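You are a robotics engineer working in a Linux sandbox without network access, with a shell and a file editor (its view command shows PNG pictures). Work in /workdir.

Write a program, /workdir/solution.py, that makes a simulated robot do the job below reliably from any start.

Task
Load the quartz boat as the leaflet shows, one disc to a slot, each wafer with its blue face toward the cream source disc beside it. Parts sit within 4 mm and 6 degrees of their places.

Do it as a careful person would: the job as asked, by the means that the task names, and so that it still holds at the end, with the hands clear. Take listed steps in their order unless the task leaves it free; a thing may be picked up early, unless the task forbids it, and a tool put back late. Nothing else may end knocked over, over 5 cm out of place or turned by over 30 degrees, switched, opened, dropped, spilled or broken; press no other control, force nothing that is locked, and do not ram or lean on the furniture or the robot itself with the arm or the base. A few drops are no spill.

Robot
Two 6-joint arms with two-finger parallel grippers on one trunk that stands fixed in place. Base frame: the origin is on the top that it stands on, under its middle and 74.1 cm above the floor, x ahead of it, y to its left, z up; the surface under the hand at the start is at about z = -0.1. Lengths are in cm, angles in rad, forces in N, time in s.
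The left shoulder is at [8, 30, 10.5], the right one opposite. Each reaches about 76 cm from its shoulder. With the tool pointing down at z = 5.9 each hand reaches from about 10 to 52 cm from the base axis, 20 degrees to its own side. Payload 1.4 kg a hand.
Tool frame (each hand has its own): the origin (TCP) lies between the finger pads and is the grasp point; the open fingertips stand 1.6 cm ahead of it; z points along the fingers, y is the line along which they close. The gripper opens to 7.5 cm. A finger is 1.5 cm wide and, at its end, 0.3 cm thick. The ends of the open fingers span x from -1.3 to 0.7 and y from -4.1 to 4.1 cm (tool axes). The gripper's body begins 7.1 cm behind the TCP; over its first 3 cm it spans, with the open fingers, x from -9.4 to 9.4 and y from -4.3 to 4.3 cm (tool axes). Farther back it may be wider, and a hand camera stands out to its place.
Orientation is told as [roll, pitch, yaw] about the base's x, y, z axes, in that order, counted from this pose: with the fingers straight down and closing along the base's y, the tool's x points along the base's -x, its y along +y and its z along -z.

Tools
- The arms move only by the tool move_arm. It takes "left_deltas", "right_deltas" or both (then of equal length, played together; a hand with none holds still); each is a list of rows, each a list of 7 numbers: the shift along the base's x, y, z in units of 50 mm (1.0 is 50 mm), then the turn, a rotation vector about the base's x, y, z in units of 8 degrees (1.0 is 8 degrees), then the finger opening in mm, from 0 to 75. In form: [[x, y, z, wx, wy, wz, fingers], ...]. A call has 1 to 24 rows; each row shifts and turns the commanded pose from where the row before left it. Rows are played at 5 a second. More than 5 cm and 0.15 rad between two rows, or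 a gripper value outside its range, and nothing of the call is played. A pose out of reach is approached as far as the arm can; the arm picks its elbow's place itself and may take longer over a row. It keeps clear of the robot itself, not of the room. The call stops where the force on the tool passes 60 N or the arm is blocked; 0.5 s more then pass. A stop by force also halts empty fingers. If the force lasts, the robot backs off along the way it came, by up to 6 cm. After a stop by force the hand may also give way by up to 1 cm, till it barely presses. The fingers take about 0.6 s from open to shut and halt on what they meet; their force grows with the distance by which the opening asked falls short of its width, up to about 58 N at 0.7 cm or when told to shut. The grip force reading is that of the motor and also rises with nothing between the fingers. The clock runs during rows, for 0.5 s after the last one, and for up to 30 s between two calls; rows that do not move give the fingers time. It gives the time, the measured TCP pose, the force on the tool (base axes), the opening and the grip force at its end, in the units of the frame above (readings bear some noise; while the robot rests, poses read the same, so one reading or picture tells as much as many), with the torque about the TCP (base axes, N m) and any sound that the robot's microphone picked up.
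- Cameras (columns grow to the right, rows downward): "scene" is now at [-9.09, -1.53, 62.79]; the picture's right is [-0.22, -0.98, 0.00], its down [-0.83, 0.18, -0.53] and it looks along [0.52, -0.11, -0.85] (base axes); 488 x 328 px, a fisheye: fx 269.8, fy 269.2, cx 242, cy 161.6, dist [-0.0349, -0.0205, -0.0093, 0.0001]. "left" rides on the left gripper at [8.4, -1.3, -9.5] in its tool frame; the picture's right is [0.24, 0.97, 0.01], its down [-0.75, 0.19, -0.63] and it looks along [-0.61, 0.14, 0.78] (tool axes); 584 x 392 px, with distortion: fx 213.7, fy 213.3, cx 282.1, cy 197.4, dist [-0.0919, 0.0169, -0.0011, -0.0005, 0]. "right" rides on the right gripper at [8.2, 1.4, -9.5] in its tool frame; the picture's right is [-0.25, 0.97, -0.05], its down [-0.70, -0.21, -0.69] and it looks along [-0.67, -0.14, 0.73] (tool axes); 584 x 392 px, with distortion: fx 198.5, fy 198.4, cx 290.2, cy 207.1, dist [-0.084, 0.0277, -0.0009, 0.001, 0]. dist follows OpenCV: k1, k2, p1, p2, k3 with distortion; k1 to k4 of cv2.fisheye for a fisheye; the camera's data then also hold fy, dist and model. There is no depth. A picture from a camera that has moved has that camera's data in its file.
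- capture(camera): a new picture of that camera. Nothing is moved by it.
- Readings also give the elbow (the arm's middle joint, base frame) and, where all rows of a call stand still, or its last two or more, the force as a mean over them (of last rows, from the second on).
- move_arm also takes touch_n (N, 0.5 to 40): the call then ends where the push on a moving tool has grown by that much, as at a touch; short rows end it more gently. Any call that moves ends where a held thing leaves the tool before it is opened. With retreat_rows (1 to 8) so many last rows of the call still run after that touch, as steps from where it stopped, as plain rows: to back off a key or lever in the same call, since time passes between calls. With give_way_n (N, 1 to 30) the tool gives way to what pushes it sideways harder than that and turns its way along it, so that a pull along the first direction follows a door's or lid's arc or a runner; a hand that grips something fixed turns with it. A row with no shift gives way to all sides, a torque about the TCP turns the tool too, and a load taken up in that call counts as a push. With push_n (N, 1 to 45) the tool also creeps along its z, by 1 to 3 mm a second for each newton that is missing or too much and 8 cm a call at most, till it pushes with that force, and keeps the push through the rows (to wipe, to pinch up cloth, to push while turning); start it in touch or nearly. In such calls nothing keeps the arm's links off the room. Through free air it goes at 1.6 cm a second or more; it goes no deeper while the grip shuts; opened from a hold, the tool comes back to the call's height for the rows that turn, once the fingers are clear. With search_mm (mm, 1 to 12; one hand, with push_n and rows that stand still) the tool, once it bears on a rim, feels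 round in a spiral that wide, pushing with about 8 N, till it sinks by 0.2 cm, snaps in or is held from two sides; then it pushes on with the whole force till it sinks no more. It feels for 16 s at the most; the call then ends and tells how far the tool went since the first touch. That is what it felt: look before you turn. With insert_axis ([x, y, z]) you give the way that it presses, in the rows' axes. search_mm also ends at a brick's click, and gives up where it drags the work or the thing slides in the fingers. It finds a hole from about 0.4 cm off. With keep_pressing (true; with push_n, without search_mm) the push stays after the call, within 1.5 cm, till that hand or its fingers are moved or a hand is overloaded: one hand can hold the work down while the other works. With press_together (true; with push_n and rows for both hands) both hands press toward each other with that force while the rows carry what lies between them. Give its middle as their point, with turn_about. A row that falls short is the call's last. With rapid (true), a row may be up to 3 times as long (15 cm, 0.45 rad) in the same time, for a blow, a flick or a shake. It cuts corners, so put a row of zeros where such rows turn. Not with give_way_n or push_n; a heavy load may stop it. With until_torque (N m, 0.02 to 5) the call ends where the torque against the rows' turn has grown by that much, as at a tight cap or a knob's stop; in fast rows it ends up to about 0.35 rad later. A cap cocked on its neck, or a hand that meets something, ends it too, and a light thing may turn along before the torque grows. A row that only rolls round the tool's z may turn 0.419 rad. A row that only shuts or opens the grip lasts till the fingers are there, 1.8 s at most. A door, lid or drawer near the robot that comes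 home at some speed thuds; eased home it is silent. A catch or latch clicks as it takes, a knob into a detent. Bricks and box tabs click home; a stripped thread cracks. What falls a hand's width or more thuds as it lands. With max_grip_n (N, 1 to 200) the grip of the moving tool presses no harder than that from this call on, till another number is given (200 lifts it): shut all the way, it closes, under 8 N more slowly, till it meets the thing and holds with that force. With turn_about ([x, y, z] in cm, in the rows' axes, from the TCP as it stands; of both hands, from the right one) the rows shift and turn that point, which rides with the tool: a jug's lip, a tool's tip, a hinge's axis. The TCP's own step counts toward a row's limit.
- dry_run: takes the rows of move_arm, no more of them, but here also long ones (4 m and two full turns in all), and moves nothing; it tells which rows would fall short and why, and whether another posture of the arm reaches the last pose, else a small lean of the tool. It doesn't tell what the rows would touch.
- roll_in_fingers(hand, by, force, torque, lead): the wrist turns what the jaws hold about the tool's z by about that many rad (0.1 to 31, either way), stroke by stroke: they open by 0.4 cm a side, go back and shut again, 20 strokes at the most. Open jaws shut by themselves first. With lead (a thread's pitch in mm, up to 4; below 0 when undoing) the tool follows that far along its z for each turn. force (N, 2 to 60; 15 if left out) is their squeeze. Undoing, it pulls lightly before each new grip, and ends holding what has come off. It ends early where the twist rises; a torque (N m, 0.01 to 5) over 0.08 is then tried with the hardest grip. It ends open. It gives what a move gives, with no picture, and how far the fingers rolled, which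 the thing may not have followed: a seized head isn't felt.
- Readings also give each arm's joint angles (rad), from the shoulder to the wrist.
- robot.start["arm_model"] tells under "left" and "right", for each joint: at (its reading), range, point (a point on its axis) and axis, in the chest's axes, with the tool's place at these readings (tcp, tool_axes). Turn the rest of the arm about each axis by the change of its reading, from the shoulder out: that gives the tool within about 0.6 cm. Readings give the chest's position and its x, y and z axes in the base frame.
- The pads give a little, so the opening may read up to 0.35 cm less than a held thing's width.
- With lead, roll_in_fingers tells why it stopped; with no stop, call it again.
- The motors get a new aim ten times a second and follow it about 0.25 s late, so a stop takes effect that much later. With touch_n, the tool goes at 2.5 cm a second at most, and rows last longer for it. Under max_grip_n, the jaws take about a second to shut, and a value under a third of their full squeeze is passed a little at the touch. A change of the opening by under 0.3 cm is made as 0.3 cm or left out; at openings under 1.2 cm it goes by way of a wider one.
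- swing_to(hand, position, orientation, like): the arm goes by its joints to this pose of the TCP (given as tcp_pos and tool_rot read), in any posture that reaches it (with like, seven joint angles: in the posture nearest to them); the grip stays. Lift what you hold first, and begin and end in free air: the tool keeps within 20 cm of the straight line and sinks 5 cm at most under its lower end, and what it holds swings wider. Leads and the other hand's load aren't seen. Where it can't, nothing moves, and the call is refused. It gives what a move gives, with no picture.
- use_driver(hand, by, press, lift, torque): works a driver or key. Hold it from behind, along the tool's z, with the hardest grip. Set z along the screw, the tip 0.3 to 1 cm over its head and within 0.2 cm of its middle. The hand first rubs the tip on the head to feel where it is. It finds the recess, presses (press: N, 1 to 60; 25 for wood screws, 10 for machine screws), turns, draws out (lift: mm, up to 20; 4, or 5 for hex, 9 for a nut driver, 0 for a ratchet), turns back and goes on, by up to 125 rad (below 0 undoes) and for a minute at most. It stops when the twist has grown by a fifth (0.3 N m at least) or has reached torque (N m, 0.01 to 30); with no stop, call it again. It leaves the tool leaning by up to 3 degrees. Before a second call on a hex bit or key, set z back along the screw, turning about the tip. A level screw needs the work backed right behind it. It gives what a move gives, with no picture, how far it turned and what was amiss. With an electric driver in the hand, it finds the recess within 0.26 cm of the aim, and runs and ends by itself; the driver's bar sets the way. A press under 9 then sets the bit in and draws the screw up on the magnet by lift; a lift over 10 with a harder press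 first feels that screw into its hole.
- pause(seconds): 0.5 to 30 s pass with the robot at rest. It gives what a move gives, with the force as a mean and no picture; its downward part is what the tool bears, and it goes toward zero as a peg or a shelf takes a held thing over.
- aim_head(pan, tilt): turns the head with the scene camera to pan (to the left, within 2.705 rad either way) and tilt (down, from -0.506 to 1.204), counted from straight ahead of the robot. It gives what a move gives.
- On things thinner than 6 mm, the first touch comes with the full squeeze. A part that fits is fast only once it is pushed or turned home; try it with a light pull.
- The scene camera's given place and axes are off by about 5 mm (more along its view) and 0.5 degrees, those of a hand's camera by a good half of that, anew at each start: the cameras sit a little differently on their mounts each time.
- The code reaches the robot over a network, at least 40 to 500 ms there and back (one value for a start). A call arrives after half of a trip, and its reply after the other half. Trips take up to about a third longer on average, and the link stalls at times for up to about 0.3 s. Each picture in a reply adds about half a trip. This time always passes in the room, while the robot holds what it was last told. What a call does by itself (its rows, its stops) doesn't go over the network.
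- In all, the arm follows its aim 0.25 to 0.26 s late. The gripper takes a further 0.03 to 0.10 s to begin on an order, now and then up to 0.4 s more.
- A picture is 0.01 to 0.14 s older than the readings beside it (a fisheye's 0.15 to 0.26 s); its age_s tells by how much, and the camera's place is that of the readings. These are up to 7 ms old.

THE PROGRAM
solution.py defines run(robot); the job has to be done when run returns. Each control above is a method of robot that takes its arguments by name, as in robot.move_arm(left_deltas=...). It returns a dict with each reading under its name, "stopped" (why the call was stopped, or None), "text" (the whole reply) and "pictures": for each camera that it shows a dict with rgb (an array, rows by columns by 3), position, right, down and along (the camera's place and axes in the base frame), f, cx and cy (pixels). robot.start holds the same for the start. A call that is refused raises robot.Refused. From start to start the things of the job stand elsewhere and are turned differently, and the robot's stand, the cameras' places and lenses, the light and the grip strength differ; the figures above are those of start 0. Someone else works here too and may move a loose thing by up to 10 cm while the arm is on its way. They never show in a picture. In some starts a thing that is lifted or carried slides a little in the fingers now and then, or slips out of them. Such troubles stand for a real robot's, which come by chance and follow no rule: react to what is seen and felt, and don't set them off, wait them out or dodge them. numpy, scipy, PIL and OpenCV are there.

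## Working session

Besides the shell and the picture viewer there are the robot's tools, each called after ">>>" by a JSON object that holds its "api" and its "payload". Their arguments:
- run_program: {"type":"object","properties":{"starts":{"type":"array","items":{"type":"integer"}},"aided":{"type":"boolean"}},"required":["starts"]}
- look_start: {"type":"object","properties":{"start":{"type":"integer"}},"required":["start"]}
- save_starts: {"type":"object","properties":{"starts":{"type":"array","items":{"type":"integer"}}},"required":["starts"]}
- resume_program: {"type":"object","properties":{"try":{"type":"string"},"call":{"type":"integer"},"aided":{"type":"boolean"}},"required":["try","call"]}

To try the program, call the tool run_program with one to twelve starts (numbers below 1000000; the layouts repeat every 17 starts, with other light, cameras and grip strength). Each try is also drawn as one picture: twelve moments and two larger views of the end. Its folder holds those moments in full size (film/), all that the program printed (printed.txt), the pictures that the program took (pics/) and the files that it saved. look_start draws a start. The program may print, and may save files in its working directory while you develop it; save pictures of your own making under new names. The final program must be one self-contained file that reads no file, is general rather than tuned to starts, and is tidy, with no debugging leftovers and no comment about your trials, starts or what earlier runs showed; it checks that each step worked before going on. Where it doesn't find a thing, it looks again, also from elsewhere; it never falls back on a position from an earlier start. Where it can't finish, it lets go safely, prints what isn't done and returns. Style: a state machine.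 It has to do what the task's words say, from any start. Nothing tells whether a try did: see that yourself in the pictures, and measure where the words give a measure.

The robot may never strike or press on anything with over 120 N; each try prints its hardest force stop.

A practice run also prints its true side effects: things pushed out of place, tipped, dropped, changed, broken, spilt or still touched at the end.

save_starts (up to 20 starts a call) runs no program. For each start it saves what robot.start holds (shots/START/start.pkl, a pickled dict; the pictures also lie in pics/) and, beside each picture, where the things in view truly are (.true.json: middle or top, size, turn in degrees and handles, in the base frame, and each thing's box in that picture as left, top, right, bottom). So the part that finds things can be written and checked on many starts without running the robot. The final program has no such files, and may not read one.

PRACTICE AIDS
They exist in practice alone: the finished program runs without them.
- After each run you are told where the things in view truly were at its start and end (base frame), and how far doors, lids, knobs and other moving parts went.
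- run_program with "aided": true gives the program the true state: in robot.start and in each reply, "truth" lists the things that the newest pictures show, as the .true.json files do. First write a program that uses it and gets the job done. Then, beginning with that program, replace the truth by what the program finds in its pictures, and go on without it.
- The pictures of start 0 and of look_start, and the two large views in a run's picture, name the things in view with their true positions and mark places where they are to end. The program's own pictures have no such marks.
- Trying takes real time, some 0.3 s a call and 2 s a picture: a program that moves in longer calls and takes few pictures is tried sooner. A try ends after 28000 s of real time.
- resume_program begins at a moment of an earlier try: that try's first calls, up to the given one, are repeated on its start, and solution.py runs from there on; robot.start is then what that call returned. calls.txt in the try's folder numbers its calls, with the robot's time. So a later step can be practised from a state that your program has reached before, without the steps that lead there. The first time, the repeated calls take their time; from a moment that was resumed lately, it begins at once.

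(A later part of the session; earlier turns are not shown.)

```bash
cd /workdir && ls && wc -l src/*.py dev/*.py && cat src/a_head.py src/b_things.py src/c_view.py
```

```text
dev
pics
runs
shots
solution.py
src
start0
tmp
   140 src/a_head.py
   190 src/b_things.py
   122 src/c_view.py
   149 src/d_fit.py
   224 src/e_hand.py
   190 src/f_bench.py
   206 src/g_plan.py
   378 src/h_job.py
    27 dev/ba.py
    27 dev/cal.py
     4 dev/ed.py
    49 dev/finger.py
    14 dev/fit5.py
   133 dev/geo.py
     9 dev/held.py
    36 dev/lib.py
    38 dev/mock.py
     8 dev/mock_extra.py
    49 dev/reach.py
    19 dev/refit.py
    33 dev/rep.py
    11 dev/show.py
    14 dev/spin.py
    61 dev/survey.py
     9 dev/t_cas.py
    23 dev/t_ekf.py
    15 dev/t_exam.py
    18 dev/t_held.py
    22 dev/t_plan.py
    10 dev/t_rect.py
    15 dev/t_scene.py
    13 dev/t_slip.py
    14 dev/t_true.py
    11 dev/watch.py
    69 dev/wrap.py
     5 dev/x_scene.py
  2355 total
"""Load the quartz diffusion boat as its leaflet shows.

Lengths are in cm and angles in rad; poses are 4 x 4 matrices. A rack (the boat
or a cassette) has its origin at the centre of the disc in its middle, x along
its rods and z up. A disc has x along its normal (out of a wafer's blue face)
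and z toward a wafer's flat.
"""
import copy
import enum
import itertools
from dataclasses import dataclass

import cv2
import numpy as np
from scipy.optimize import linear_sum_assignment
from scipy.spatial.transform import Rotation

SOURCE, WAFER, BAFFLE = "source disc", "wafer", "baffle"
LEAFLET_SLOTS = (BAFFLE, WAFER, SOURCE, WAFER, WAFER, SOURCE, WAFER, WAFER, SOURCE, WAFER, BAFFLE)
LEAFLET_STEPS = (SOURCE, WAFER, BAFFLE)

# Nominal sizes of discs and racks; all of them share one scale, which is measured.
RADIUS = 5.0
FLAT = 4.73
THICKNESS = {SOURCE: 0.22, WAFER: 0.1, BAFFLE: 0.3}
PITCH = 2.2
ROD = 0.6
RODS = np.array([[-4.91, -1.96], [-2.215, -4.72], [2.215, -4.72], [4.91, -1.96]])
STRUT = 0.428
OVERHANG = 1.5
FOOT = 6.41
PLATE = 0.8

# Handling: how far inside the rim the TCP goes, the squeeze in N, and finger openings in mm.
BITE = 0.45
GRIP_FORCE = 25.0
NARROW, ROOMY, WIDE = 12.0, 26.0, 75.0

# Shares of white, black and blue in a rough drawing.
BARE, WHITE, BLACK, DIM, BLUE = (0, 0, 0), (1, 0, 0), (0, 1, 0), (0, 0.5, 0), (0, 0.7, 1)

EX, EY, EZ = np.eye(3)
TOOL_DOWN = np.diag([-1.0, 1.0, -1.0])


class Trouble(Exception):
    """A step did not come out as it should."""


class Misfit(Trouble):
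    """A hand did not get to its goal, though all things were seen where they were expected."""


# ---------------------------------------------------------------- geometry

def pose(rotation=None, shift=(0.0, 0.0, 0.0)):
    shift = np.asarray(shift, float)
    rotation = np.eye(3) if rotation is None else rotation
    out = np.zeros(np.broadcast_shapes(rotation.shape[:-2], shift.shape[:-1]) + (4, 4))
    out[..., :3, :3], out[..., :3, 3], out[..., 3, 3] = rotation, shift, 1.0
    return out


def turn(vector):
    return cv2.Rodrigues(np.array(vector, float))[0]


def twist(step):
    """Pose of a rotation vector followed by a shift."""
    return pose(turn(step[:3]), step[3:6])


def untwist(frame):
    return np.r_[Rotation.from_matrix(frame[:3, :3]).as_rotvec(), frame[:3, 3]]


def invert(frame):
    return np.linalg.inv(frame)


def carry(frame, points):
    points = np.asarray(points, float)
    shift = frame[..., :3, 3] if points.ndim == 1 else frame[..., None, :3, 3]
    return points @ np.swapaxes(frame[..., :3, :3], -1, -2) + shift


def shifted(frame, shift):
    return pose(shift=shift) @ frame


def norm(vectors):
    return np.sqrt(dot(vectors, vectors))


def dot(a, b):
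    return np.einsum("...i,...i->...", a, b)


def unit(vectors):
    return vectors / (norm(vectors)[..., None] + 1e-12)


def between(start, end, reach=3.0, sweep=0.12):
    """Poses on the straight way from start (left out) to end."""
    spin = Rotation.from_matrix(end[:3, :3] @ start[:3, :3].T).as_rotvec()
    shift = end[:3, 3] - start[:3, 3]
    count = int(max(1, np.ceil(norm(shift) / reach), np.ceil(norm(spin) / sweep)))
    return [pose(turn(spin * t) @ start[:3, :3], start[:3, 3] + shift * t)
            for t in np.arange(1, count + 1) / count]


def hinge(axis, angle, shift=(0.0, 0.0, 0.0)):
    """Poses turned by the given angles about axis 0, 1 or 2."""
    angle = np.asarray(angle, float)
    rotation = np.zeros(angle.shape + (3, 3))
    i, j = (axis + 1) % 3, (axis + 2) % 3
    rotation[..., axis, axis] = 1.0
    rotation[..., i, i] = rotation[..., j, j] = np.cos(angle)
    rotation[..., j, i], rotation[..., i, j] = np.sin(angle), -np.sin(angle)
    return pose(rotation, shift)


def box_distance(*excess):
    """Signed distance to a box, from how far a point lies beyond each pair of faces."""
    return np.sqrt(sum(np.maximum(part, 0.0) ** 2 for part in excess)) + np.minimum(np.max(excess, 0), 0.0)


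def ball_gap(first, second):
    """Least gap between two sets of balls, each given as centres and radii."""
    (a, a_radii), (b, b_radii) = first, second
    squares = dot(a, a)[..., None] + dot(b, b)[..., None, :] - 2 * a @ np.swapaxes(b, -1, -2)
    return (np.sqrt(np.maximum(squares, 0.0)) - a_radii[:, None] - b_radii).min((-2, -1))


def ring(radius, count):
    """Points on a circle about the x axis."""
    angle = np.arange(count) * 2 * np.pi / count
    return radius * np.stack([0 * angle, np.sin(angle), np.cos(angle)], -1)


# ---------------------------------------------------------------- the things

# A mark is a spot on an outline: a step down in the thing's tone, such a step that shade may reverse,
# a step of any colour, or the notch of a groove.
EDGE, SHADED, CHANGE, NOTCH = range(4)
MARK = np.dtype([("point", float, 3), ("normal", float, 3), ("along", float, 3), ("kind", int), ("slot", int)])
BRIGHT, BLUISH = np.full(3, 1 / 3), np.array([-0.8, 0.0, 0.8])


def make_marks(points, normals, along, kind, slot=-1):
    marks = np.zeros(len(points), MARK)
    for name, values in zip(MARK.names, (points, normals, along, kind, slot)):
        marks[name] = values
    return marks


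def plane_depth(eye, points, planes):
    """How far from eye the sight lines through points meet discs that are centred on the x axis."""
    sight = unit(points - eye)[:, None]
    depth = (planes - eye[0]) / (sight[..., 0] + 1e-9)
    met = (depth > 0) & (norm(eye[1:] + depth[..., None] * sight[..., 1:]) < RADIUS)
    return np.where(met, depth, np.inf).min(1, initial=np.inf)


@dataclass(eq=False)
class Disc:
    """A disc; facing, spin and lean tell how it stands in its slot."""
    kind: str
    facing: int = 1
    spin: float = 0.0
    lean: float = 0.0
    tone = BRIGHT

    def stance(self):
        return hinge(0, self.spin) @ hinge(2, 0.0 if self.facing > 0 else np.pi)

    def radius(self, angle):
        """Distance from the centre to the rim, at an angle from the disc's z."""
        flat = FLAT if self.kind == WAFER else RADIUS
        return np.minimum(RADIUS, flat / np.maximum(np.cos(angle), 0.1))

    def marks(self, eye, spacing=0.014):
        """Marks along the rim's outline, evenly spaced as seen from eye, and some where rim and face meet."""
        radial = ring(1.0, 720)
        radius = self.radius(np.arccos(radial[:, 2]))[:, None]
        points, normals = radial * radius, np.where(radius < RADIUS, EZ, radial)
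        arcs = norm(np.diff(unit(points - eye), axis=0))
        chosen = np.unique(np.cumsum(arcs + 0.3 * arcs.mean()) // spacing, return_index=True)[1]
        points, normals = points[chosen], normals[chosen]
        face = EX * np.sign(eye[0]) * THICKNESS[self.kind] / 2
        marks = make_marks(points + face, normals, np.cross(normals, EX), CHANGE)
        near = dot(normals, eye - points) > 0
        inner = marks[near][::3]
        marks["point"][near] -= 2 * face
        return np.concatenate([marks, inner])


class Rack:
    """Four grooved rods between two end frames, and the discs that stand in them."""

    def __init__(self, name, kinds, tone=BRIGHT, stand=0.0):
        self.name, self.tone, self.stand = name, tone, stand
        self.discs = [kind and Disc(kind) for kind in kinds]
        self.slot_x = (np.arange(len(kinds)) - (len(kinds) - 1) / 2) * PITCH
        self.end = end = self.slot_x[-1] + OVERHANG
        rods = [(-end, *rod, end, *rod, ROD) for rod in RODS]
        struts = [(x, *a, x, *b, STRUT) for x in (-end, end) for a, b in zip(RODS, RODS[1:])]
        feet = [(x, -4.3, 0.55 - FOOT, x, 4.3, 0.55 - FOOT, 0.7) for x in (0.3 - end, end - 0.3)]
        self.bars = np.array(rods + struts + feet)
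        self.spots = np.array(
            [(x + side, *rod, *EX, ROD, EDGE) for x in self.slot_x for side in (-0.75, 0.75) for rod in RODS]
            + [(x, *rod, *EX, ROD - 0.09, NOTCH) for x in self.slot_x for rod in RODS]
            + [(*(bar[:3] + t * (bar[3:6] - bar[:3])), *unit(bar[3:6] - bar[:3]), STRUT, EDGE)
               for bar in np.array(struts) for t in (0.3, 0.43, 0.57, 0.7)])

    def filled(self):
        return [slot for slot, disc in enumerate(self.discs) if disc]

    def seat(self, slot, disc):
        """Pose of a disc that stands in a slot, leaning about its foot."""
        foot = EZ * RODS[1, 1]
        return hinge(1, disc.lean, EX * self.slot_x[slot] + foot) @ pose(shift=-foot) @ disc.stance()

    def marks(self, eye):
        rims = [self.rim_marks(eye, slot, self.discs[slot]) for slot in self.filled()]
        return np.concatenate([self.bar_marks(eye), *rims])

    def bar_marks(self, eye):
        """Marks where sight lines graze the bars, with nothing of the rack behind them."""
        spots, side = np.vstack([self.spots] * 2), np.repeat([1.0, -1.0], len(self.spots))[:, None]
        centre, along, radius = spots[:, :3], spots[:, 3:6], spots[:, 6:7]
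        sight = eye - centre
        sight -= along * dot(sight, along)[:, None]
        graze = np.minimum(radius / norm(sight)[:, None], 0.99)
        normals = unit(sight) * graze + np.cross(along, unit(sight)) * side * np.sqrt(1 - graze ** 2)
        points = centre + normals * radius
        free = np.isinf(self.bar_depth(eye, points + 0.15 * normals))
        free &= np.isinf(self.bar_depth(eye, points + 0.3 * normals))
        behind = self.disc_depth(eye, points, slack=0.4)
        taken = np.isin(centre[:, 0], self.slot_x[self.filled()]) & (dot(normals, centre) < 0)
        free &= np.where(spots[:, 7] == NOTCH, np.isinf(behind) & ~taken, behind > norm(points - eye))
        shaded = (spots[:, 7] == EDGE) & (normals[:, 2] < -0.3)
        return make_marks(points, normals, along, np.where(shaded, SHADED, spots[:, 7]))[free]

    def rim_marks(self, eye, slot, disc):
        """Marks on the part of a standing disc's rim that is in sight."""
        seat = self.seat(slot, disc)
        own = disc.marks(carry(invert(seat), eye), 0.035)
        marks = make_marks(carry(seat, own["point"]), own["normal"] @ seat[:3, :3].T,
                           own["along"] @ seat[:3, :3].T, own["kind"], slot)
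        return marks[self.in_sight(eye, marks["point"], slot)]

    def in_sight(self, eye, points, slot):
        """Which points on the disc in a slot are hidden neither by bars nor by other discs."""
        return np.minimum(self.bar_depth(eye, points), self.disc_depth(eye, points, slot)) > norm(points - eye)

    def bar_depth(self, eye, points):
        """How far from eye the sight line through each point meets a bar."""
        sight = unit(points - eye)[:, None]
        start, span = self.bars[:, :3] - eye, self.bars[:, 3:6] - self.bars[:, :3]
        start_off, span_off = (v - sight * dot(sight, v)[..., None] for v in (start, span))
        share = np.clip(-dot(start_off, span_off) / (dot(span_off, span_off) + 1e-9), 0, 1)[..., None]
        met = norm(start_off + share * span_off) < self.bars[:, 6]
        return np.where(met, dot(start + share * span, sight) - self.bars[:, 6], np.inf).min(1)

    def disc_depth(self, eye, points, skip=None, slack=0.25):
        """How far from eye the sight line through each point meets a standing disc."""
        return plane_depth(eye, points, np.array([self.slot_x[slot] + side * slack for slot in self.filled()
                                                  if slot != skip for side in (-1, 0, 1)]))

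    def strokes(self, eye):
        """Corners, tint and line width of a rough drawing, from back to front."""
        tint = BLUE if self.tone is BLUISH else WHITE
        if self.stand:
            yield [(x * (self.end + 2.2), y * 6.6, -FOOT) for x, y in ((1, 1), (1, -1), (-1, -1), (-1, 1))], BLACK, 0
        for bar in self.bars:
            yield bar[:6].reshape(2, 3), tint, 1.6 * bar[6]
        for slot in sorted(self.filled(), key=lambda slot: -abs(self.slot_x[slot] - eye[0])):
            yield ring(RADIUS, 16) + EX * self.slot_x[slot], DIM if self.discs[slot].kind == SOURCE else BLACK, 0
        yield self.bars[3 if eye[1] > 0 else 0, :6].reshape(2, 3), tint, 2 * ROD


@dataclass
class DiscAtRack:
    """A disc with its pose in a rack, which may hide part of it."""
    disc: Disc
    rack: Rack
    frame: np.ndarray
    slot: int = None
    tone = BRIGHT

    def marks(self, eye):
        marks = self.disc.marks(eye)
        return marks[self.rack.in_sight(carry(self.frame, eye), carry(self.frame, marks["point"]), self.slot)]


class Leaflet:
    """The board behind the boat: x runs along its foot, and it leans back toward y."""
    name, stand, end, height, slope = "leaflet", -FOOT, 21.5, 28.0, 0.36

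    def strokes(self, eye):
        yield [(x * (self.end + 2), y, 0) for x, y in ((1, -4), (1, 5), (-1, 5), (-1, -4))], BARE, 0
        yield [(x * self.end, z * self.slope, z) for x, z in ((1, 0), (1, 4), (-1, 4), (-1, 0))], WHITE, 0


class Fingers:
    """The two fingers at an opening, in the tool's frame."""
    tone = -BRIGHT
    # Corners of one finger's cross sections from the tip back, y counted from its pad.
    SECTIONS = np.array([[(-0.65, 0.01, 1.42), (0.57, 0.01, 1.42), (0.57, 0.28, 1.42), (-0.65, 0.23, 1.42)],
                         [(-2.87, 0.08, -1.21), (0.54, 0.08, -1.21), (0.54, 0.75, -1.21), (-2.87, 0.4, -1.21)],
                         [(-6.38, 0.33, -5.02), (0.56, 0.33, -5.02), (0.56, 2.33, -5.02), (-6.38, 2.1, -5.02)]])

    def __init__(self, width):
        self.sections = np.array([(self.SECTIONS + EY * width / 2) * (1, side, 1) for side in (1, -1)])

    def pieces(self):
        return [finger[i:i + 2].reshape(-1, 3) for finger in self.sections for i in (0, 1)]

    def marks(self, eye):
        front, back = self.sections[:, :-1], self.sections[:, 1:]
        middle = (front + back) / 2
        outward = middle - middle.mean(2, keepdims=True)
        normals = unit(np.cross(back - front, middle - eye))
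        normals *= np.sign(dot(normals, outward))[..., None]
        outermost = (dot(normals[:, :, :, None], middle[:, :, None] - middle[:, :, :, None]) < 1e-6).all(-1)
        return np.concatenate([make_marks((front + t * (back - front))[outermost], normals[outermost],
                                          unit(back - front)[outermost], EDGE) for t in np.linspace(0.1, 0.8, 8)])


# ---------------------------------------------------------------- pictures

class View:
    """A picture with its camera's model."""

    def __init__(self, picture):
        self.picture = picture
        self.frame = pose(np.array([picture["right"], picture["down"], picture["along"]]).T, picture["position"])
        self.colour = cv2.GaussianBlur(np.asarray(picture["rgb"], np.float32), (0, 0), 0.55)
        # A step between neighbouring pixels has to be larger than this to be more than noise.
        self.grain = 1.5 + 2 * np.percentile(norm(np.diff(self.colour, axis=0)), 40) / np.sqrt(3)
        self.size = np.array(self.colour.shape[1::-1])
        self.hidden = np.zeros(self.colour.shape[:2], np.float32)

    def project(self, points):
        """Pixels of points in the camera's frame; those beyond the lens's field land far outside."""
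        lens, k = self.picture, np.r_[self.picture.get("dist", ()), np.zeros(5)].tolist()
        depth = np.maximum(points[..., 2], 1e-2)
        x, y = points[..., 0] / depth, points[..., 1] / depth
        square = x * x + y * y + 1e-12
        if lens.get("model") == "fisheye":
            angle = np.arctan(np.sqrt(square))
            gain = angle * np.polyval([*k[3::-1], 1], angle ** 2) / np.sqrt(square)
            u, v = x * gain, y * gain
        else:
            square = np.minimum(square, 3.0)
            gain = 1 + square * (k[0] + square * (k[1] + square * k[4]))
            gain += np.clip(2 * (k[2] * y + k[3] * x), -0.1, 0.1)
            u, v = x * gain + k[3] * square, y * gain + k[2] * square
        pixels = np.stack([u * lens["f"] + lens["cx"], v * lens.get("fy", lens["f"]) + lens["cy"]], -1)
        return np.clip(pixels, -5000, 5000)

    @staticmethod
    def sample(image, pixels, mode=cv2.INTER_LINEAR):
        grid = pixels.reshape(len(pixels), int(np.prod(pixels.shape[1:-1])), 2).astype(np.float32)
        values = cv2.remap(image, grid, None, mode, borderMode=cv2.BORDER_REPLICATE) if grid.size else np.zeros(0)
        return values.reshape(pixels.shape[:-1] + image.shape[2:])

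    def shows(self, pixels):
        inside = ((pixels > 3) & (pixels < self.size - 4)).all(-1)
        return inside & (self.sample(self.hidden, pixels) < 0.5)

    def without(self, bodies, border):
        """This view less the parts that the hulls of these sets of points cover."""
        rest = copy.copy(self)
        rest.hidden = self.hidden.copy()
        for points in bodies:
            if points[:, 2].min() > 0:
                hull = cv2.convexHull(np.round(self.project(points)).astype(np.int32))
                cv2.fillConvexPoly(rest.hidden, hull, 1.0)
                cv2.polylines(rest.hidden, [hull], True, 1.0, 2 * border + 1)
        return rest


class TableMap:
    """The scene pictures laid onto the table, as how white, black and blue each spot is against it."""
    CELL = 0.5
    CORNER = np.array([-15.0, -90.0])
    SHAPE = (210, 360)

    def __init__(self, views, table, scale):
        self.table, self.scale = table, scale
        self.eye = np.mean([view.frame[:3, 3] for view in views], 0)
        self.height = table + 3.5
        self.cells = np.moveaxis(np.indices(self.SHAPE), 0, -1) * self.CELL + self.CORNER
        points = np.dstack([self.cells, np.full(self.SHAPE, self.height)])
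        colour, merit = np.zeros(self.SHAPE + (3,), np.float32), np.zeros(self.SHAPE)
        for view in views:
            local = carry(invert(view.frame), points)
            pixels = view.project(local)
            central = unit(local)[..., 2] * view.shows(pixels)
            better = central > np.maximum(merit, 0.6)
            colour[better], merit[better] = view.sample(view.colour, pixels)[better], central[better]
        middle = (merit > 0) & (abs(self.cells - (25, 0)) < (20, 35)).all(-1)
        if not middle.any():
            raise Trouble("the table is not in view")
        ratio = np.log((colour + 12) / (np.median(colour[middle], 0) + 12))
        bright = ratio.mean(2)
        white = np.clip(0.6 * np.percentile(bright[merit > 0], 90), 0.12, 0.35)
        shares = np.dstack([bright / white - 0.25, -bright / 0.5 - 0.25, ratio[..., 2] - ratio[..., 0] - 0.2])
        self.image = (np.clip(shares, 0, 1) * (merit > 0)[..., None]).astype(np.float32)

    def sketch(self, thing, place, yaw):
        """How the thing would look at a place, and the patch that it would cover."""
        half = int((thing.end + 9) / self.CELL)
        frame = hinge(2, yaw, (*place, self.table + self.scale * (FOOT + thing.stand)))
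        image = np.zeros((2 * half + 1, 2 * half + 1, 4), np.float32)
        for points, tint, width in thing.strokes(carry(invert(frame), self.eye)):
            sight = carry(frame, np.array(points) * self.scale) - self.eye
            flat = (self.eye + sight * (self.height - self.eye[2]) / sight[:, 2:])[:, :2]
            corners = np.round(((flat - place) / self.CELL + half)[:, ::-1] * 16).astype(np.int32)
            if width:
                cv2.polylines(image, [corners], False, (*tint, 1.0), max(1, int(width / self.CELL)), shift=4)
            else:
                cv2.fillConvexPoly(image, corners, (*tint, 1.0), shift=4)
        return cv2.GaussianBlur(image[..., :3], (0, 0), 0.7), image[..., 3].copy()

    def match(self, thing, place, yaw, reach):
        """Likeness, x, y and yaw of the thing's best match within reach of a place."""
        sketch, patch = self.sketch(thing, place, yaw)
        patch, steps = cv2.dilate(patch, np.ones((9, 9))), int(reach / self.CELL)
        offsets = np.arange(-steps - len(patch) // 2, steps + len(patch) // 2 + 1)
        cells = np.stack(np.meshgrid(offsets, offsets), -1) + ((place - self.CORNER) / self.CELL)[::-1]
        parts = [2 * cv2.matchTemplate(seen, drawn, cv2.TM_CCORR)
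                 / (cv2.matchTemplate(seen ** 2, patch, cv2.TM_CCORR) + (drawn ** 2).sum())
                 for seen, drawn in zip(cv2.split(View.sample(self.image, cells)), cv2.split(sketch)) if drawn.any()]
        likeness = np.prod(np.maximum(parts, 0), 0) ** (1 / len(parts))
        best = np.unravel_index(likeness.argmax(), likeness.shape)
        return float(likeness[best]), *(place + (np.array(best) - steps) * self.CELL), yaw

    def find(self, thing, places, yaws):
        """Likeness, x, y and yaw of the thing's best match around these places."""
        found = sorted(self.match(thing, np.array(place), yaw, 14) for place in places for yaw in yaws)
        return max(self.match(thing, np.array([x, y]), yaw + change, 2.5)
                   for _, x, y, yaw in found[-8:] for change in np.radians(np.arange(-6, 7, 2)))

    def erase(self, thing, place, yaw):
        """Take a thing that is accounted for off the map."""
        patch = cv2.dilate(self.sketch(thing, place, yaw)[1], np.ones((3, 3)))
        self.image *= 1 - View.sample(patch, ((self.cells - place) / self.CELL + len(patch) // 2)[..., ::-1])[..., None]
```

```bash
cd /workdir && cat src/d_fit.py src/e_hand.py
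```

```text
class Fit:
    """A shape's outline fitted to a picture, from a guess of its pose in the camera and that guess's spread."""

    def __init__(self, view, shape, guess, spread):
        self.view, self.shape, self.guess, self.prior = view, shape, guess, np.linalg.inv(spread)
        self.frame, self.spread = guess, spread
        self.leans = np.zeros(len(getattr(shape, "discs", ())))
        self.count, self.support, self.merit = 0, 0.0, -np.inf

    def visible(self, frame):
        marks = self.shape.marks(invert(frame)[:3, 3])
        return marks[self.view.shows(self.view.project(carry(frame, marks["point"])))]

    def search(self):
        """Promising poses within the spread, found by breeding the best of many."""
        dice, marks = np.random.default_rng(0), self.visible(self.guess)
        marks = marks[marks["kind"] != NOTCH]
        if len(marks) < 10:
            return []
        marks = marks[dice.permutation(len(marks))[:160]]
        pixels, across, _ = bearings(self.view, self.guess, marks)
        root = np.linalg.cholesky(self.spread)

        def place(draws):
            steps = draws @ root.T
            frames = self.guess @ pose(Rotation.from_rotvec(steps[:, :3]).as_matrix(), steps[:, 3:])
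            return frames, self.view.project(carry(frames, marks["point"]).astype(np.float32))

        def merit(draws, slopes):
            fall = self.view.sample(slopes, place(draws)[1])
            toned, plain = dot(fall[..., :2], across), abs(dot(fall[..., 2:], across))
            answer = np.choose(marks["kind"], [toned, np.maximum(toned, 0.5 * plain), 0.6 * plain])
            return answer.mean(1) - 0.002 * dot(draws, draws)

        stray = np.sqrt(np.mean(dot(place(dice.normal(size=(40, 6)))[1] - pixels, across) ** 2))
        crowd = int(np.clip(40 * stray ** 2, 200, 6000))
        draws = np.vstack([np.zeros(6), 1.3 * dice.normal(size=(3 * crowd, 6))])
        for blur in (2.0, 2.0, 1.6, 1.3, 1.0, 1.0):
            slopes = slope_maps(self.view, self.shape.tone, min(blur, max(stray / 2, 0.8)))
            merits = np.concatenate([merit(part, slopes) for part in np.array_split(draws, len(draws) // 1000 + 1)])
            best = draws[np.argsort(-merits)[:crowd // 20]]
            draws = np.repeat(best, 20, 0)
            draws = np.vstack([best, draws + dice.normal(size=draws.shape) * min(0.5, 1.3 * blur / stray)])
        frames, spots = place(best)
        chosen = []
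        for i in range(len(best)):
            if len(chosen) < 3 and all(norm(spots[i] - spots[j]).mean() > 5 for j in chosen):
                chosen.append(i)
        return frames[chosen]

    def refine(self, frame, reaches=(5.0, 4.0, 3.0, 2.0, 1.5)):
        """Draw the outline onto the nearest edges, with standing discs free to lean."""
        prior = np.diag(np.r_[np.zeros(6), np.full(len(self.leans), np.radians(1.0) ** -2), 0.3 ** -2])
        prior[:6, :6] = self.prior
        state = np.r_[untwist(invert(self.guess) @ frame), 0 * self.leans, 0.0]
        for reach in reaches:
            frame = self.guess @ twist(state[:6])
            marks = self.visible(frame)
            if len(marks) < 10:
                return self
            levers = (marks["slot"][:, None] == np.arange(len(self.leans))) * (marks["point"][:, 2:] - RODS[1, 1])
            marks["point"][:, 0] += levers @ state[6:-1]
            pixels, across, _ = bearings(self.view, frame, marks)
            gaps, strength = trace(self.view, frame, marks, self.shape.tone, reach)
            pull = np.stack([dot(self.view.project(carry(frame, marks["point"] + 1e-3 * axis)) - pixels, across)
                             for axis in np.eye(3)], -1) / 1e-3
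            slopes = np.c_[np.cross(marks["point"], pull), pull, levers * pull[:, :1], marks["kind"] == EDGE]
            trust = np.minimum(strength / (3 * self.view.grain), 1) * np.where(marks["slot"] < 0, 0.5, 0.9) ** -2
            misses = gaps
            for _ in range(6):
                weighted = slopes.T * trust / (1 + (misses / (0.3 * reach)) ** 2) ** 1.5
                information = weighted @ slopes + prior
                step = np.linalg.solve(information, weighted @ gaps - prior @ state)
                misses = gaps - slopes @ step
            state += step
        self.frame, self.leans = self.guess @ twist(state[:6]), state[6:-1]
        self.spread = np.linalg.inv(information)[:6, :6]
        self.marks, self.met = marks, (trust > 0) & (abs(misses) < 0.7)
        self.count, self.support = int(self.met.sum()), self.met[marks["kind"] != NOTCH].mean()
        self.merit = self.count * self.support - state[:6] @ self.prior @ state[:6]
        return self


def locate(view, shape, guess, spread):
    """The best fit of a shape near a guessed pose."""
    def best_from(frames):
        return max((Fit(view, shape, guess, spread).refine(frame) for frame in frames), key=lambda fit: fit.merit)

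    best = best_from([guess, *Fit(view, shape, guess, spread).search()])
    if isinstance(shape, Rack) and spread[3, 3] > 0.3 ** 2:
        best = best_from([best.frame @ pose(shift=slots * PITCH * EX) for slots in (0, -1, 1)])
    return best


def slope_maps(view, tone, blur):
    """Directions in which the tone and the brightness fall, faded where they hardly do."""
    maps = []
    for weights in (tone, BRIGHT):
        rise = np.dstack(np.gradient(cv2.GaussianBlur(view.colour @ np.float32(weights), (0, 0), blur))[::-1])
        maps.append(-rise / (norm(rise)[..., None] + 8 / blur))
    return np.pad((np.dstack(maps) * (1 - view.hidden[..., None]))[1:-1, 1:-1], ((1, 1), (1, 1), (0, 0)))


def bearings(view, frame, marks):
    """Pixels of marks, the picture's directions across them, and their direction along, per cm."""
    pixels, ahead, outside = (view.project(carry(frame, marks["point"] + 0.01 * way))
                              for way in (0, marks["along"], marks["normal"]))
    notch = (marks["kind"] == NOTCH)[:, None]
    along, outward = np.where(notch, outside, ahead) - pixels, np.where(notch, ahead, outside) - pixels
    across = unit(along)[:, ::-1] * (1, -1)
    return pixels, across * np.where(dot(across, outward) < 0, -1, 1)[:, None], along / 0.01


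def trace(view, frame, marks, tone, reach):
    """How many pixels across each mark its edge lies in the picture, and how strong that edge is."""
    pixels, across, along = bearings(view, frame, marks)
    offsets = np.arange(-reach - 1, reach + 1.1, 0.5)
    width = np.where(marks["kind"] == CHANGE, 0.14, 0.25)[:, None, None] * np.linspace(-1, 1, 5)[:, None]
    grid = (pixels[:, None] + offsets[:, None] * across[:, None])[:, :, None] + (width * along[:, None])[:, None]
    colour = view.sample(view.colour, grid, cv2.INTER_CUBIC).mean(2)
    step = colour[:, :-2] - colour[:, 2:]
    fall, change = step @ tone, norm(step) / np.sqrt(3)
    answer = np.choose(marks["kind"][:, None], [fall, np.maximum(fall, 0.7 * change), change, 0])
    before, middle, after = answer[:, :-2], answer[:, 1:-1], answer[:, 2:]
    peaks = np.where((middle >= before) & (middle > after) & (middle > view.grain), middle, 0)
    best = np.arange(len(marks)), (peaks ** 0.4 * np.exp(-(offsets[2:-2] / reach) ** 2)).argmax(1)
    gaps = offsets[2:-2][best[1]] + np.clip(0.25 * (after - before)[best]
                                            / np.maximum((2 * middle - before - after)[best], 1e-6), -0.5, 0.5)
    strength, notch = peaks[best], marks["kind"] == NOTCH
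    if notch.any():
        spots, strength[notch] = trace_notches(view, frame, marks[notch], tone)
        gaps[notch] = dot(spots - pixels[notch], across[notch])
    return gaps, strength


def trace_notches(view, frame, marks, tone):
    """Pixels and depths of the dips that grooves make in a rod's outline."""
    offsets = np.linspace(-0.8, 0.8, 33)
    line = marks["point"][:, None] + offsets[:, None] * EX
    level = view.sample(view.colour, view.project(carry(frame, line)), cv2.INTER_CUBIC) @ tone
    first, last = level[:, :5].mean(1), level[:, -5:].mean(1)
    dip = np.linspace(first, last, len(offsets), axis=1) - level
    depth = dip.max(1)
    weight = np.maximum(dip - 0.4 * depth[:, None], 1e-9)
    square_on = abs(unit(invert(frame)[:3, 3] - marks["point"])[:, 0]) < 0.6
    sound = square_on & (depth > 6 + 0.05 * (first + last)) & (abs(first - last) < 0.6 * depth)
    return view.project(carry(frame, marks["point"] + (weight @ offsets / weight.sum(1))[:, None] * EX)), depth * sound


# ---------------------------------------------------------------- the robot

class Arm:
    """Kinematics and rough shape of an arm."""
    LOW = np.array([-2.5, -1.536, 0.55, -1.536, -1.35, -2.06])
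    HIGH = np.array([2.5, 2.06, 3.05, 1.536, 1.35, 2.06])
    ELBOW_KINK = 0.24
    # Balls (x, y, z, radius) around upper arm, forearm, wrist and hand; fingertips last.
    BALLS = (
        np.array([[0, 0, 0, 5.5], [0, 0, 7, 4], [0, 0, 13, 4], [0, 0, 19, 4], [0, 0, 26.4, 5.5]]),
        np.array([[-5.5, 0, 5, 5], [-3.5, 0, 11, 3.8], [-2, 0, 17, 3.8], [0, 0, 25.2, 4.8]]),
        np.array([[-5.3, 0, 7.4, 4.2], [0, 0, 7.4, 3.8]]),
        np.array([[-4.4, 0, -11.5, 3.6], [8.6, 1.2, -10.2, 2.0], [8.6, -1.2, -10.2, 2.0],
                  [5.5, 0, -10.5, 1.6], [2.5, 0, -10.7, 1.6]]
                 + [[x, y, -7, 2.5] for x in (-1.3, -4.6, -8) for y in (-2.6, 2.6)]
                 + [[-4.5, 0, -4.6, 2.3], [-1.5, 0, -4.2, 2.5], [-1, 0, -1.7, 1.7], [0, 0, 0.4, 1.3]]))
    RADII = np.vstack(BALLS)[:, 3]
    TIPS = -3

    def __init__(self, base):
        self.base = np.array(base, float)

    def frames(self, joints):
        """Poses of upper arm, forearm, wrist and tool."""
        q = np.moveaxis(joints, -1, 0)
        upper = hinge(2, q[0], self.base) @ hinge(1, q[1], 2.0 * EX)
        fore = upper @ hinge(1, q[2] - self.ELBOW_KINK, 26.4 * EZ)
        wrist = fore @ hinge(1, q[3] + self.ELBOW_KINK, 25.23 * EZ)
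        tool = wrist @ hinge(0, -q[4], 7.4 * EZ) @ hinge(2, q[5]) @ pose(shift=(4.4, 0, 16.62))
        return upper, fore, wrist, tool

    def tool(self, joints):
        return self.frames(joints)[3]

    def solve(self, tool):
        """Joint angles for tool poses, and how far they keep from the joints' ends."""
        x, z = tool[..., :3, 0], tool[..., :3, 2]
        wrist = tool[..., :3, 3] - 16.62 * z - 4.4 * x - self.base
        out, spread = unit(wrist * (1, 1, 0)), norm(wrist[..., :2])
        pitch = np.arctan2(dot(z, out), z[..., 2]) % (2 * np.pi)
        far, high = spread - 2.0 - 7.4 * np.sin(pitch), wrist[..., 2] - 7.4 * np.cos(pitch)
        bend = np.arccos(np.clip((far ** 2 + high ** 2 - 26.4 ** 2 - 25.23 ** 2) / (2 * 26.4 * 25.23), -1, 1))
        shoulder = np.arctan2(far, high) - np.arctan2(25.23 * np.sin(bend), 26.4 + 25.23 * np.cos(bend))
        elbow = bend + self.ELBOW_KINK
        unrolled = out * np.cos(pitch)[..., None] - EZ * np.sin(pitch)[..., None]
        joints = np.stack([np.arctan2(out[..., 1], out[..., 0]), shoulder, elbow, pitch - shoulder - elbow,
                           np.arcsin(np.clip(dot(z, np.cross(EZ, out)), -1, 1)),
                           np.arctan2(dot(np.cross(unrolled, x), z), dot(unrolled, x))], -1)
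        margin = np.minimum(joints - self.LOW, self.HIGH - joints).min(-1)
        return joints, np.minimum(margin, (spread - 7.0) / 10)

    def balls(self, joints):
        return np.concatenate([carry(frame, balls[:, :3])
                               for frame, balls in zip(self.frames(joints), self.BALLS)], -2)

    def load(self, joints):
        """Rough torque of gravity on each joint, in N m."""
        upper, fore, wrist, tool = self.frames(joints)
        weights = np.array([0.14, 0.1, 0.08, 0.08])
        centres = np.array([carry(upper, 16 * EZ), carry(fore, 15 * EZ), carry(wrist, 4 * EZ),
                            carry(tool, (-4.4, 0, -8.6))])
        axes = [(f[:3, 3], f[:3, 1]) for f in (upper, fore, wrist)] + [(carry(wrist, 7.4 * EZ), -wrist[:3, 0])]
        torques = [weights[i:] @ (centres[i:] - point) @ np.cross(axis, EZ) for i, (point, axis) in enumerate(axes)]
        return np.r_[0.0, torques, 0.0]


class Belief:
    """Kalman filter over what the readings do not tell: the arms' errors and the things' places."""

    def __init__(self):
        self.mean, self.cov, self.spans = np.zeros(0), np.zeros((0, 0)), {}

    def __getitem__(self, key):
        return self.mean[self.spans[key]]

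    def reset(self, key, mean, sigma):
        if key not in self.spans:
            self.spans[key] = slice(len(self.mean), len(self.mean) + len(sigma))
            self.mean, self.cov = np.pad(self.mean, (0, len(sigma))), np.pad(self.cov, (0, len(sigma)))
        self.loosen(key, sigma, keep=0.0)
        self.mean[self.spans[key]] = mean

    def loosen(self, key, sigma, keep=1.0):
        span, kept = self.spans[key], np.ones(len(self.mean))
        kept[span] = keep
        self.mean *= kept
        self.cov *= np.outer(kept, kept)
        self.cov[span, span] += np.diag(np.square(sigma))

    def expect(self, model, noise):
        """The pose that model() gives, its slopes by the unknowns, and its spread."""
        guess, slopes, step = model(), np.zeros((6, len(self.mean))), 1e-5
        for i in range(len(self.mean)):
            self.mean[i] += step
            slopes[:, i] = untwist(invert(guess) @ model()) / step
            self.mean[i] -= step
        return guess, slopes, slopes @ self.cov @ slopes.T + np.diag(np.square(noise))

    def learn(self, model, noise, frame, spread):
        """Take in a picture's fit, which has narrowed the expected pose down to this frame and spread."""
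        before = self.mean.copy()
        for _ in range(2):
            guess, slopes, expected = self.expect(model, noise)
            gain = np.linalg.solve(expected, slopes @ self.cov).T
            self.mean = before + gain @ (untwist(invert(guess) @ frame) + slopes @ (self.mean - before))
        self.cov -= gain @ (expected - spread) @ gain.T
        self.cov = (self.cov + self.cov.T) / 2


class Hand:
    """An arm with its gripper and camera: what it is told, what it reads and where it truly is."""
    REST = np.array([0.0, -0.8, 2.0, 0.1, 0.0, 0.0])
    PLAY = np.radians([0.16, 0.1, 0.1, 0.14, 0.14, 0.14])

    def __init__(self, robot, belief, name, base):
        self.robot, self.belief, self.name, self.arm = robot, belief, name, Arm(base)
        self.forget_errors()
        self.reading = robot.start
        self.aim, self.opening = self.read_tool(), min(WIDE, 10 * self.width())
        self.bracket = invert(self.aim) @ self.look().frame
        self.joints = self.arm.solve(self.aim)[0]
        self.load = self.arm.load(self.joints)
        self.disc = self.grasp = self.hold = self.way_out = None

    def forget_errors(self):
        self.surveyed = False
        for part, mean, sigma in (("offset", 0.0, np.radians([1.8] * 6)),
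                                  ("sag", np.radians([0.05, 0.05, 0.35, 0.4]), np.radians([0.05, 0.12, 0.2, 0.2])),
                                  ("play", 0.0, self.PLAY),
                                  ("mount", 0.0, [0.006, 0.006, 0.006, 0.25, 0.25, 0.45])):
            self.belief.reset((self.name, part), mean, sigma)

    def read_tool(self):
        rotation = Rotation.from_euler("xyz", self.reading[self.name + "_tool_rot"]).as_matrix()
        return pose(rotation @ TOOL_DOWN, self.reading[self.name + "_tcp_pos"])

    def width(self):
        return self.reading[self.name + "_width"]

    def held_up(self):
        """Whether the tool trails its command by more than friction accounts for."""
        return norm((self.aim - self.read_tool())[:3, 3]) > 1.0

    def look(self):
        return View(self.robot.capture(camera=self.name)["pictures"][self.name])

    def error(self, load):
        """True joint angles less the read ones, without the play."""
        return self.belief[self.name, "offset"] + load * np.r_[0, self.belief[self.name, "sag"], 0]

    def posture(self):
        return self.joints + self.error(self.load) + self.belief[self.name, "play"]

    def tool(self):
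        return self.arm.tool(self.posture())

    def mount(self):
        return self.bracket @ twist(self.belief[self.name, "mount"])

    def camera(self):
        return self.tool() @ self.mount()

    def held(self):
        """Pose of the held disc in the tool's frame."""
        return twist(self.belief[self.name, "grip"]) @ self.hold

    def bodies(self):
        """Sets of points whose hulls cover the arm."""
        sphere = unit(np.array(list(itertools.product((-1, 0, 1), repeat=3))))
        balls = self.arm.balls(self.posture())[:, None] + self.arm.RADII[:, None, None] * sphere
        fingers = [carry(self.tool(), piece) for piece in Fingers(self.width()).pieces()]
        return [*balls[:Arm.TIPS], *fingers, self.arm.base * (1, 1, 0.4) + 6 * sphere]

    def travel(self, postures, pace=0.1, opening=None):
        """Go through true postures, easing in and out, at about pace rad a row."""
        stops = np.array([self.arm.solve(self.aim)[0]] + [q - self.error(self.arm.load(q)) for q in postures])
        gone = np.r_[0, np.cumsum(abs(np.diff(stops, axis=0)).max(1) + 1e-9)]
        eased = gone[-1] * (1 - np.cos(np.linspace(0, np.pi, int(1.3 * gone[-1] / pace) + 3)[1:])) / 2
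        path = np.stack([np.interp(eased, gone, joint) for joint in stops.T], -1)
        self.play(self.arm.tool(path), opening)
        if self.held_up():
            self.aim = self.read_tool()

    def nudge(self, goal, reach=0.4, gain=1.0):
        """Move straight from where the tool truly is toward a pose nearby, by reach cm a row."""
        self.play(between(self.aim, self.aim @ twist(gain * untwist(invert(self.tool()) @ goal)), reach, reach / 20))

    def open(self, opening):
        self.play([self.aim], opening)

    def take(self, disc, hold):
        """Shut on a disc that has this pose in the tool's frame."""
        self.play([self.aim] * 3, 0.0, max_grip_n=GRIP_FORCE)
        self.disc, self.hold = disc, hold
        self.belief.reset((self.name, "grip"), 0.0, [0.006, 0.015, 0.006, 0.15, 0.04, 0.15])

    def release(self, opening):
        self.open(opening)
        self.disc = None

    def play(self, aims, opening=None, **options):
        self.opening = self.opening if opening is None else opening
        steps = [self.aim]
        for aim in aims:
            steps += between(steps[-1], aim, 4.5, 0.14)
        for first in range(0, len(steps) - 1, 24):
            part = steps[first:first + 25]
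            rows = [[*(b - a)[:3, 3] / 5, *np.degrees(untwist(b @ invert(a))[:3]) / 8, self.opening]
                    for a, b in zip(part, part[1:])]
            self.note(self.robot.move_arm(**{self.name + "_deltas": np.array(rows).tolist()}, **options))
            self.aim = part[-1]
            halted = self.reading["stopped"] or next((key for key in self.reading if "out of reach" in key), None)
            if halted:
                self.aim = self.read_tool()
                raise Trouble(f"the {self.name} arm was halted ({halted})")

    def note(self, reading):
        self.reading = reading
        joints = self.arm.solve(self.read_tool())[0]
        keep = 0.85 * np.exp(-norm(joints - self.joints) / 0.5)
        self.belief.loosen((self.name, "play"), self.PLAY * np.sqrt(1 - keep ** 2), keep)
        self.joints, self.load = joints, self.arm.load(joints)
```

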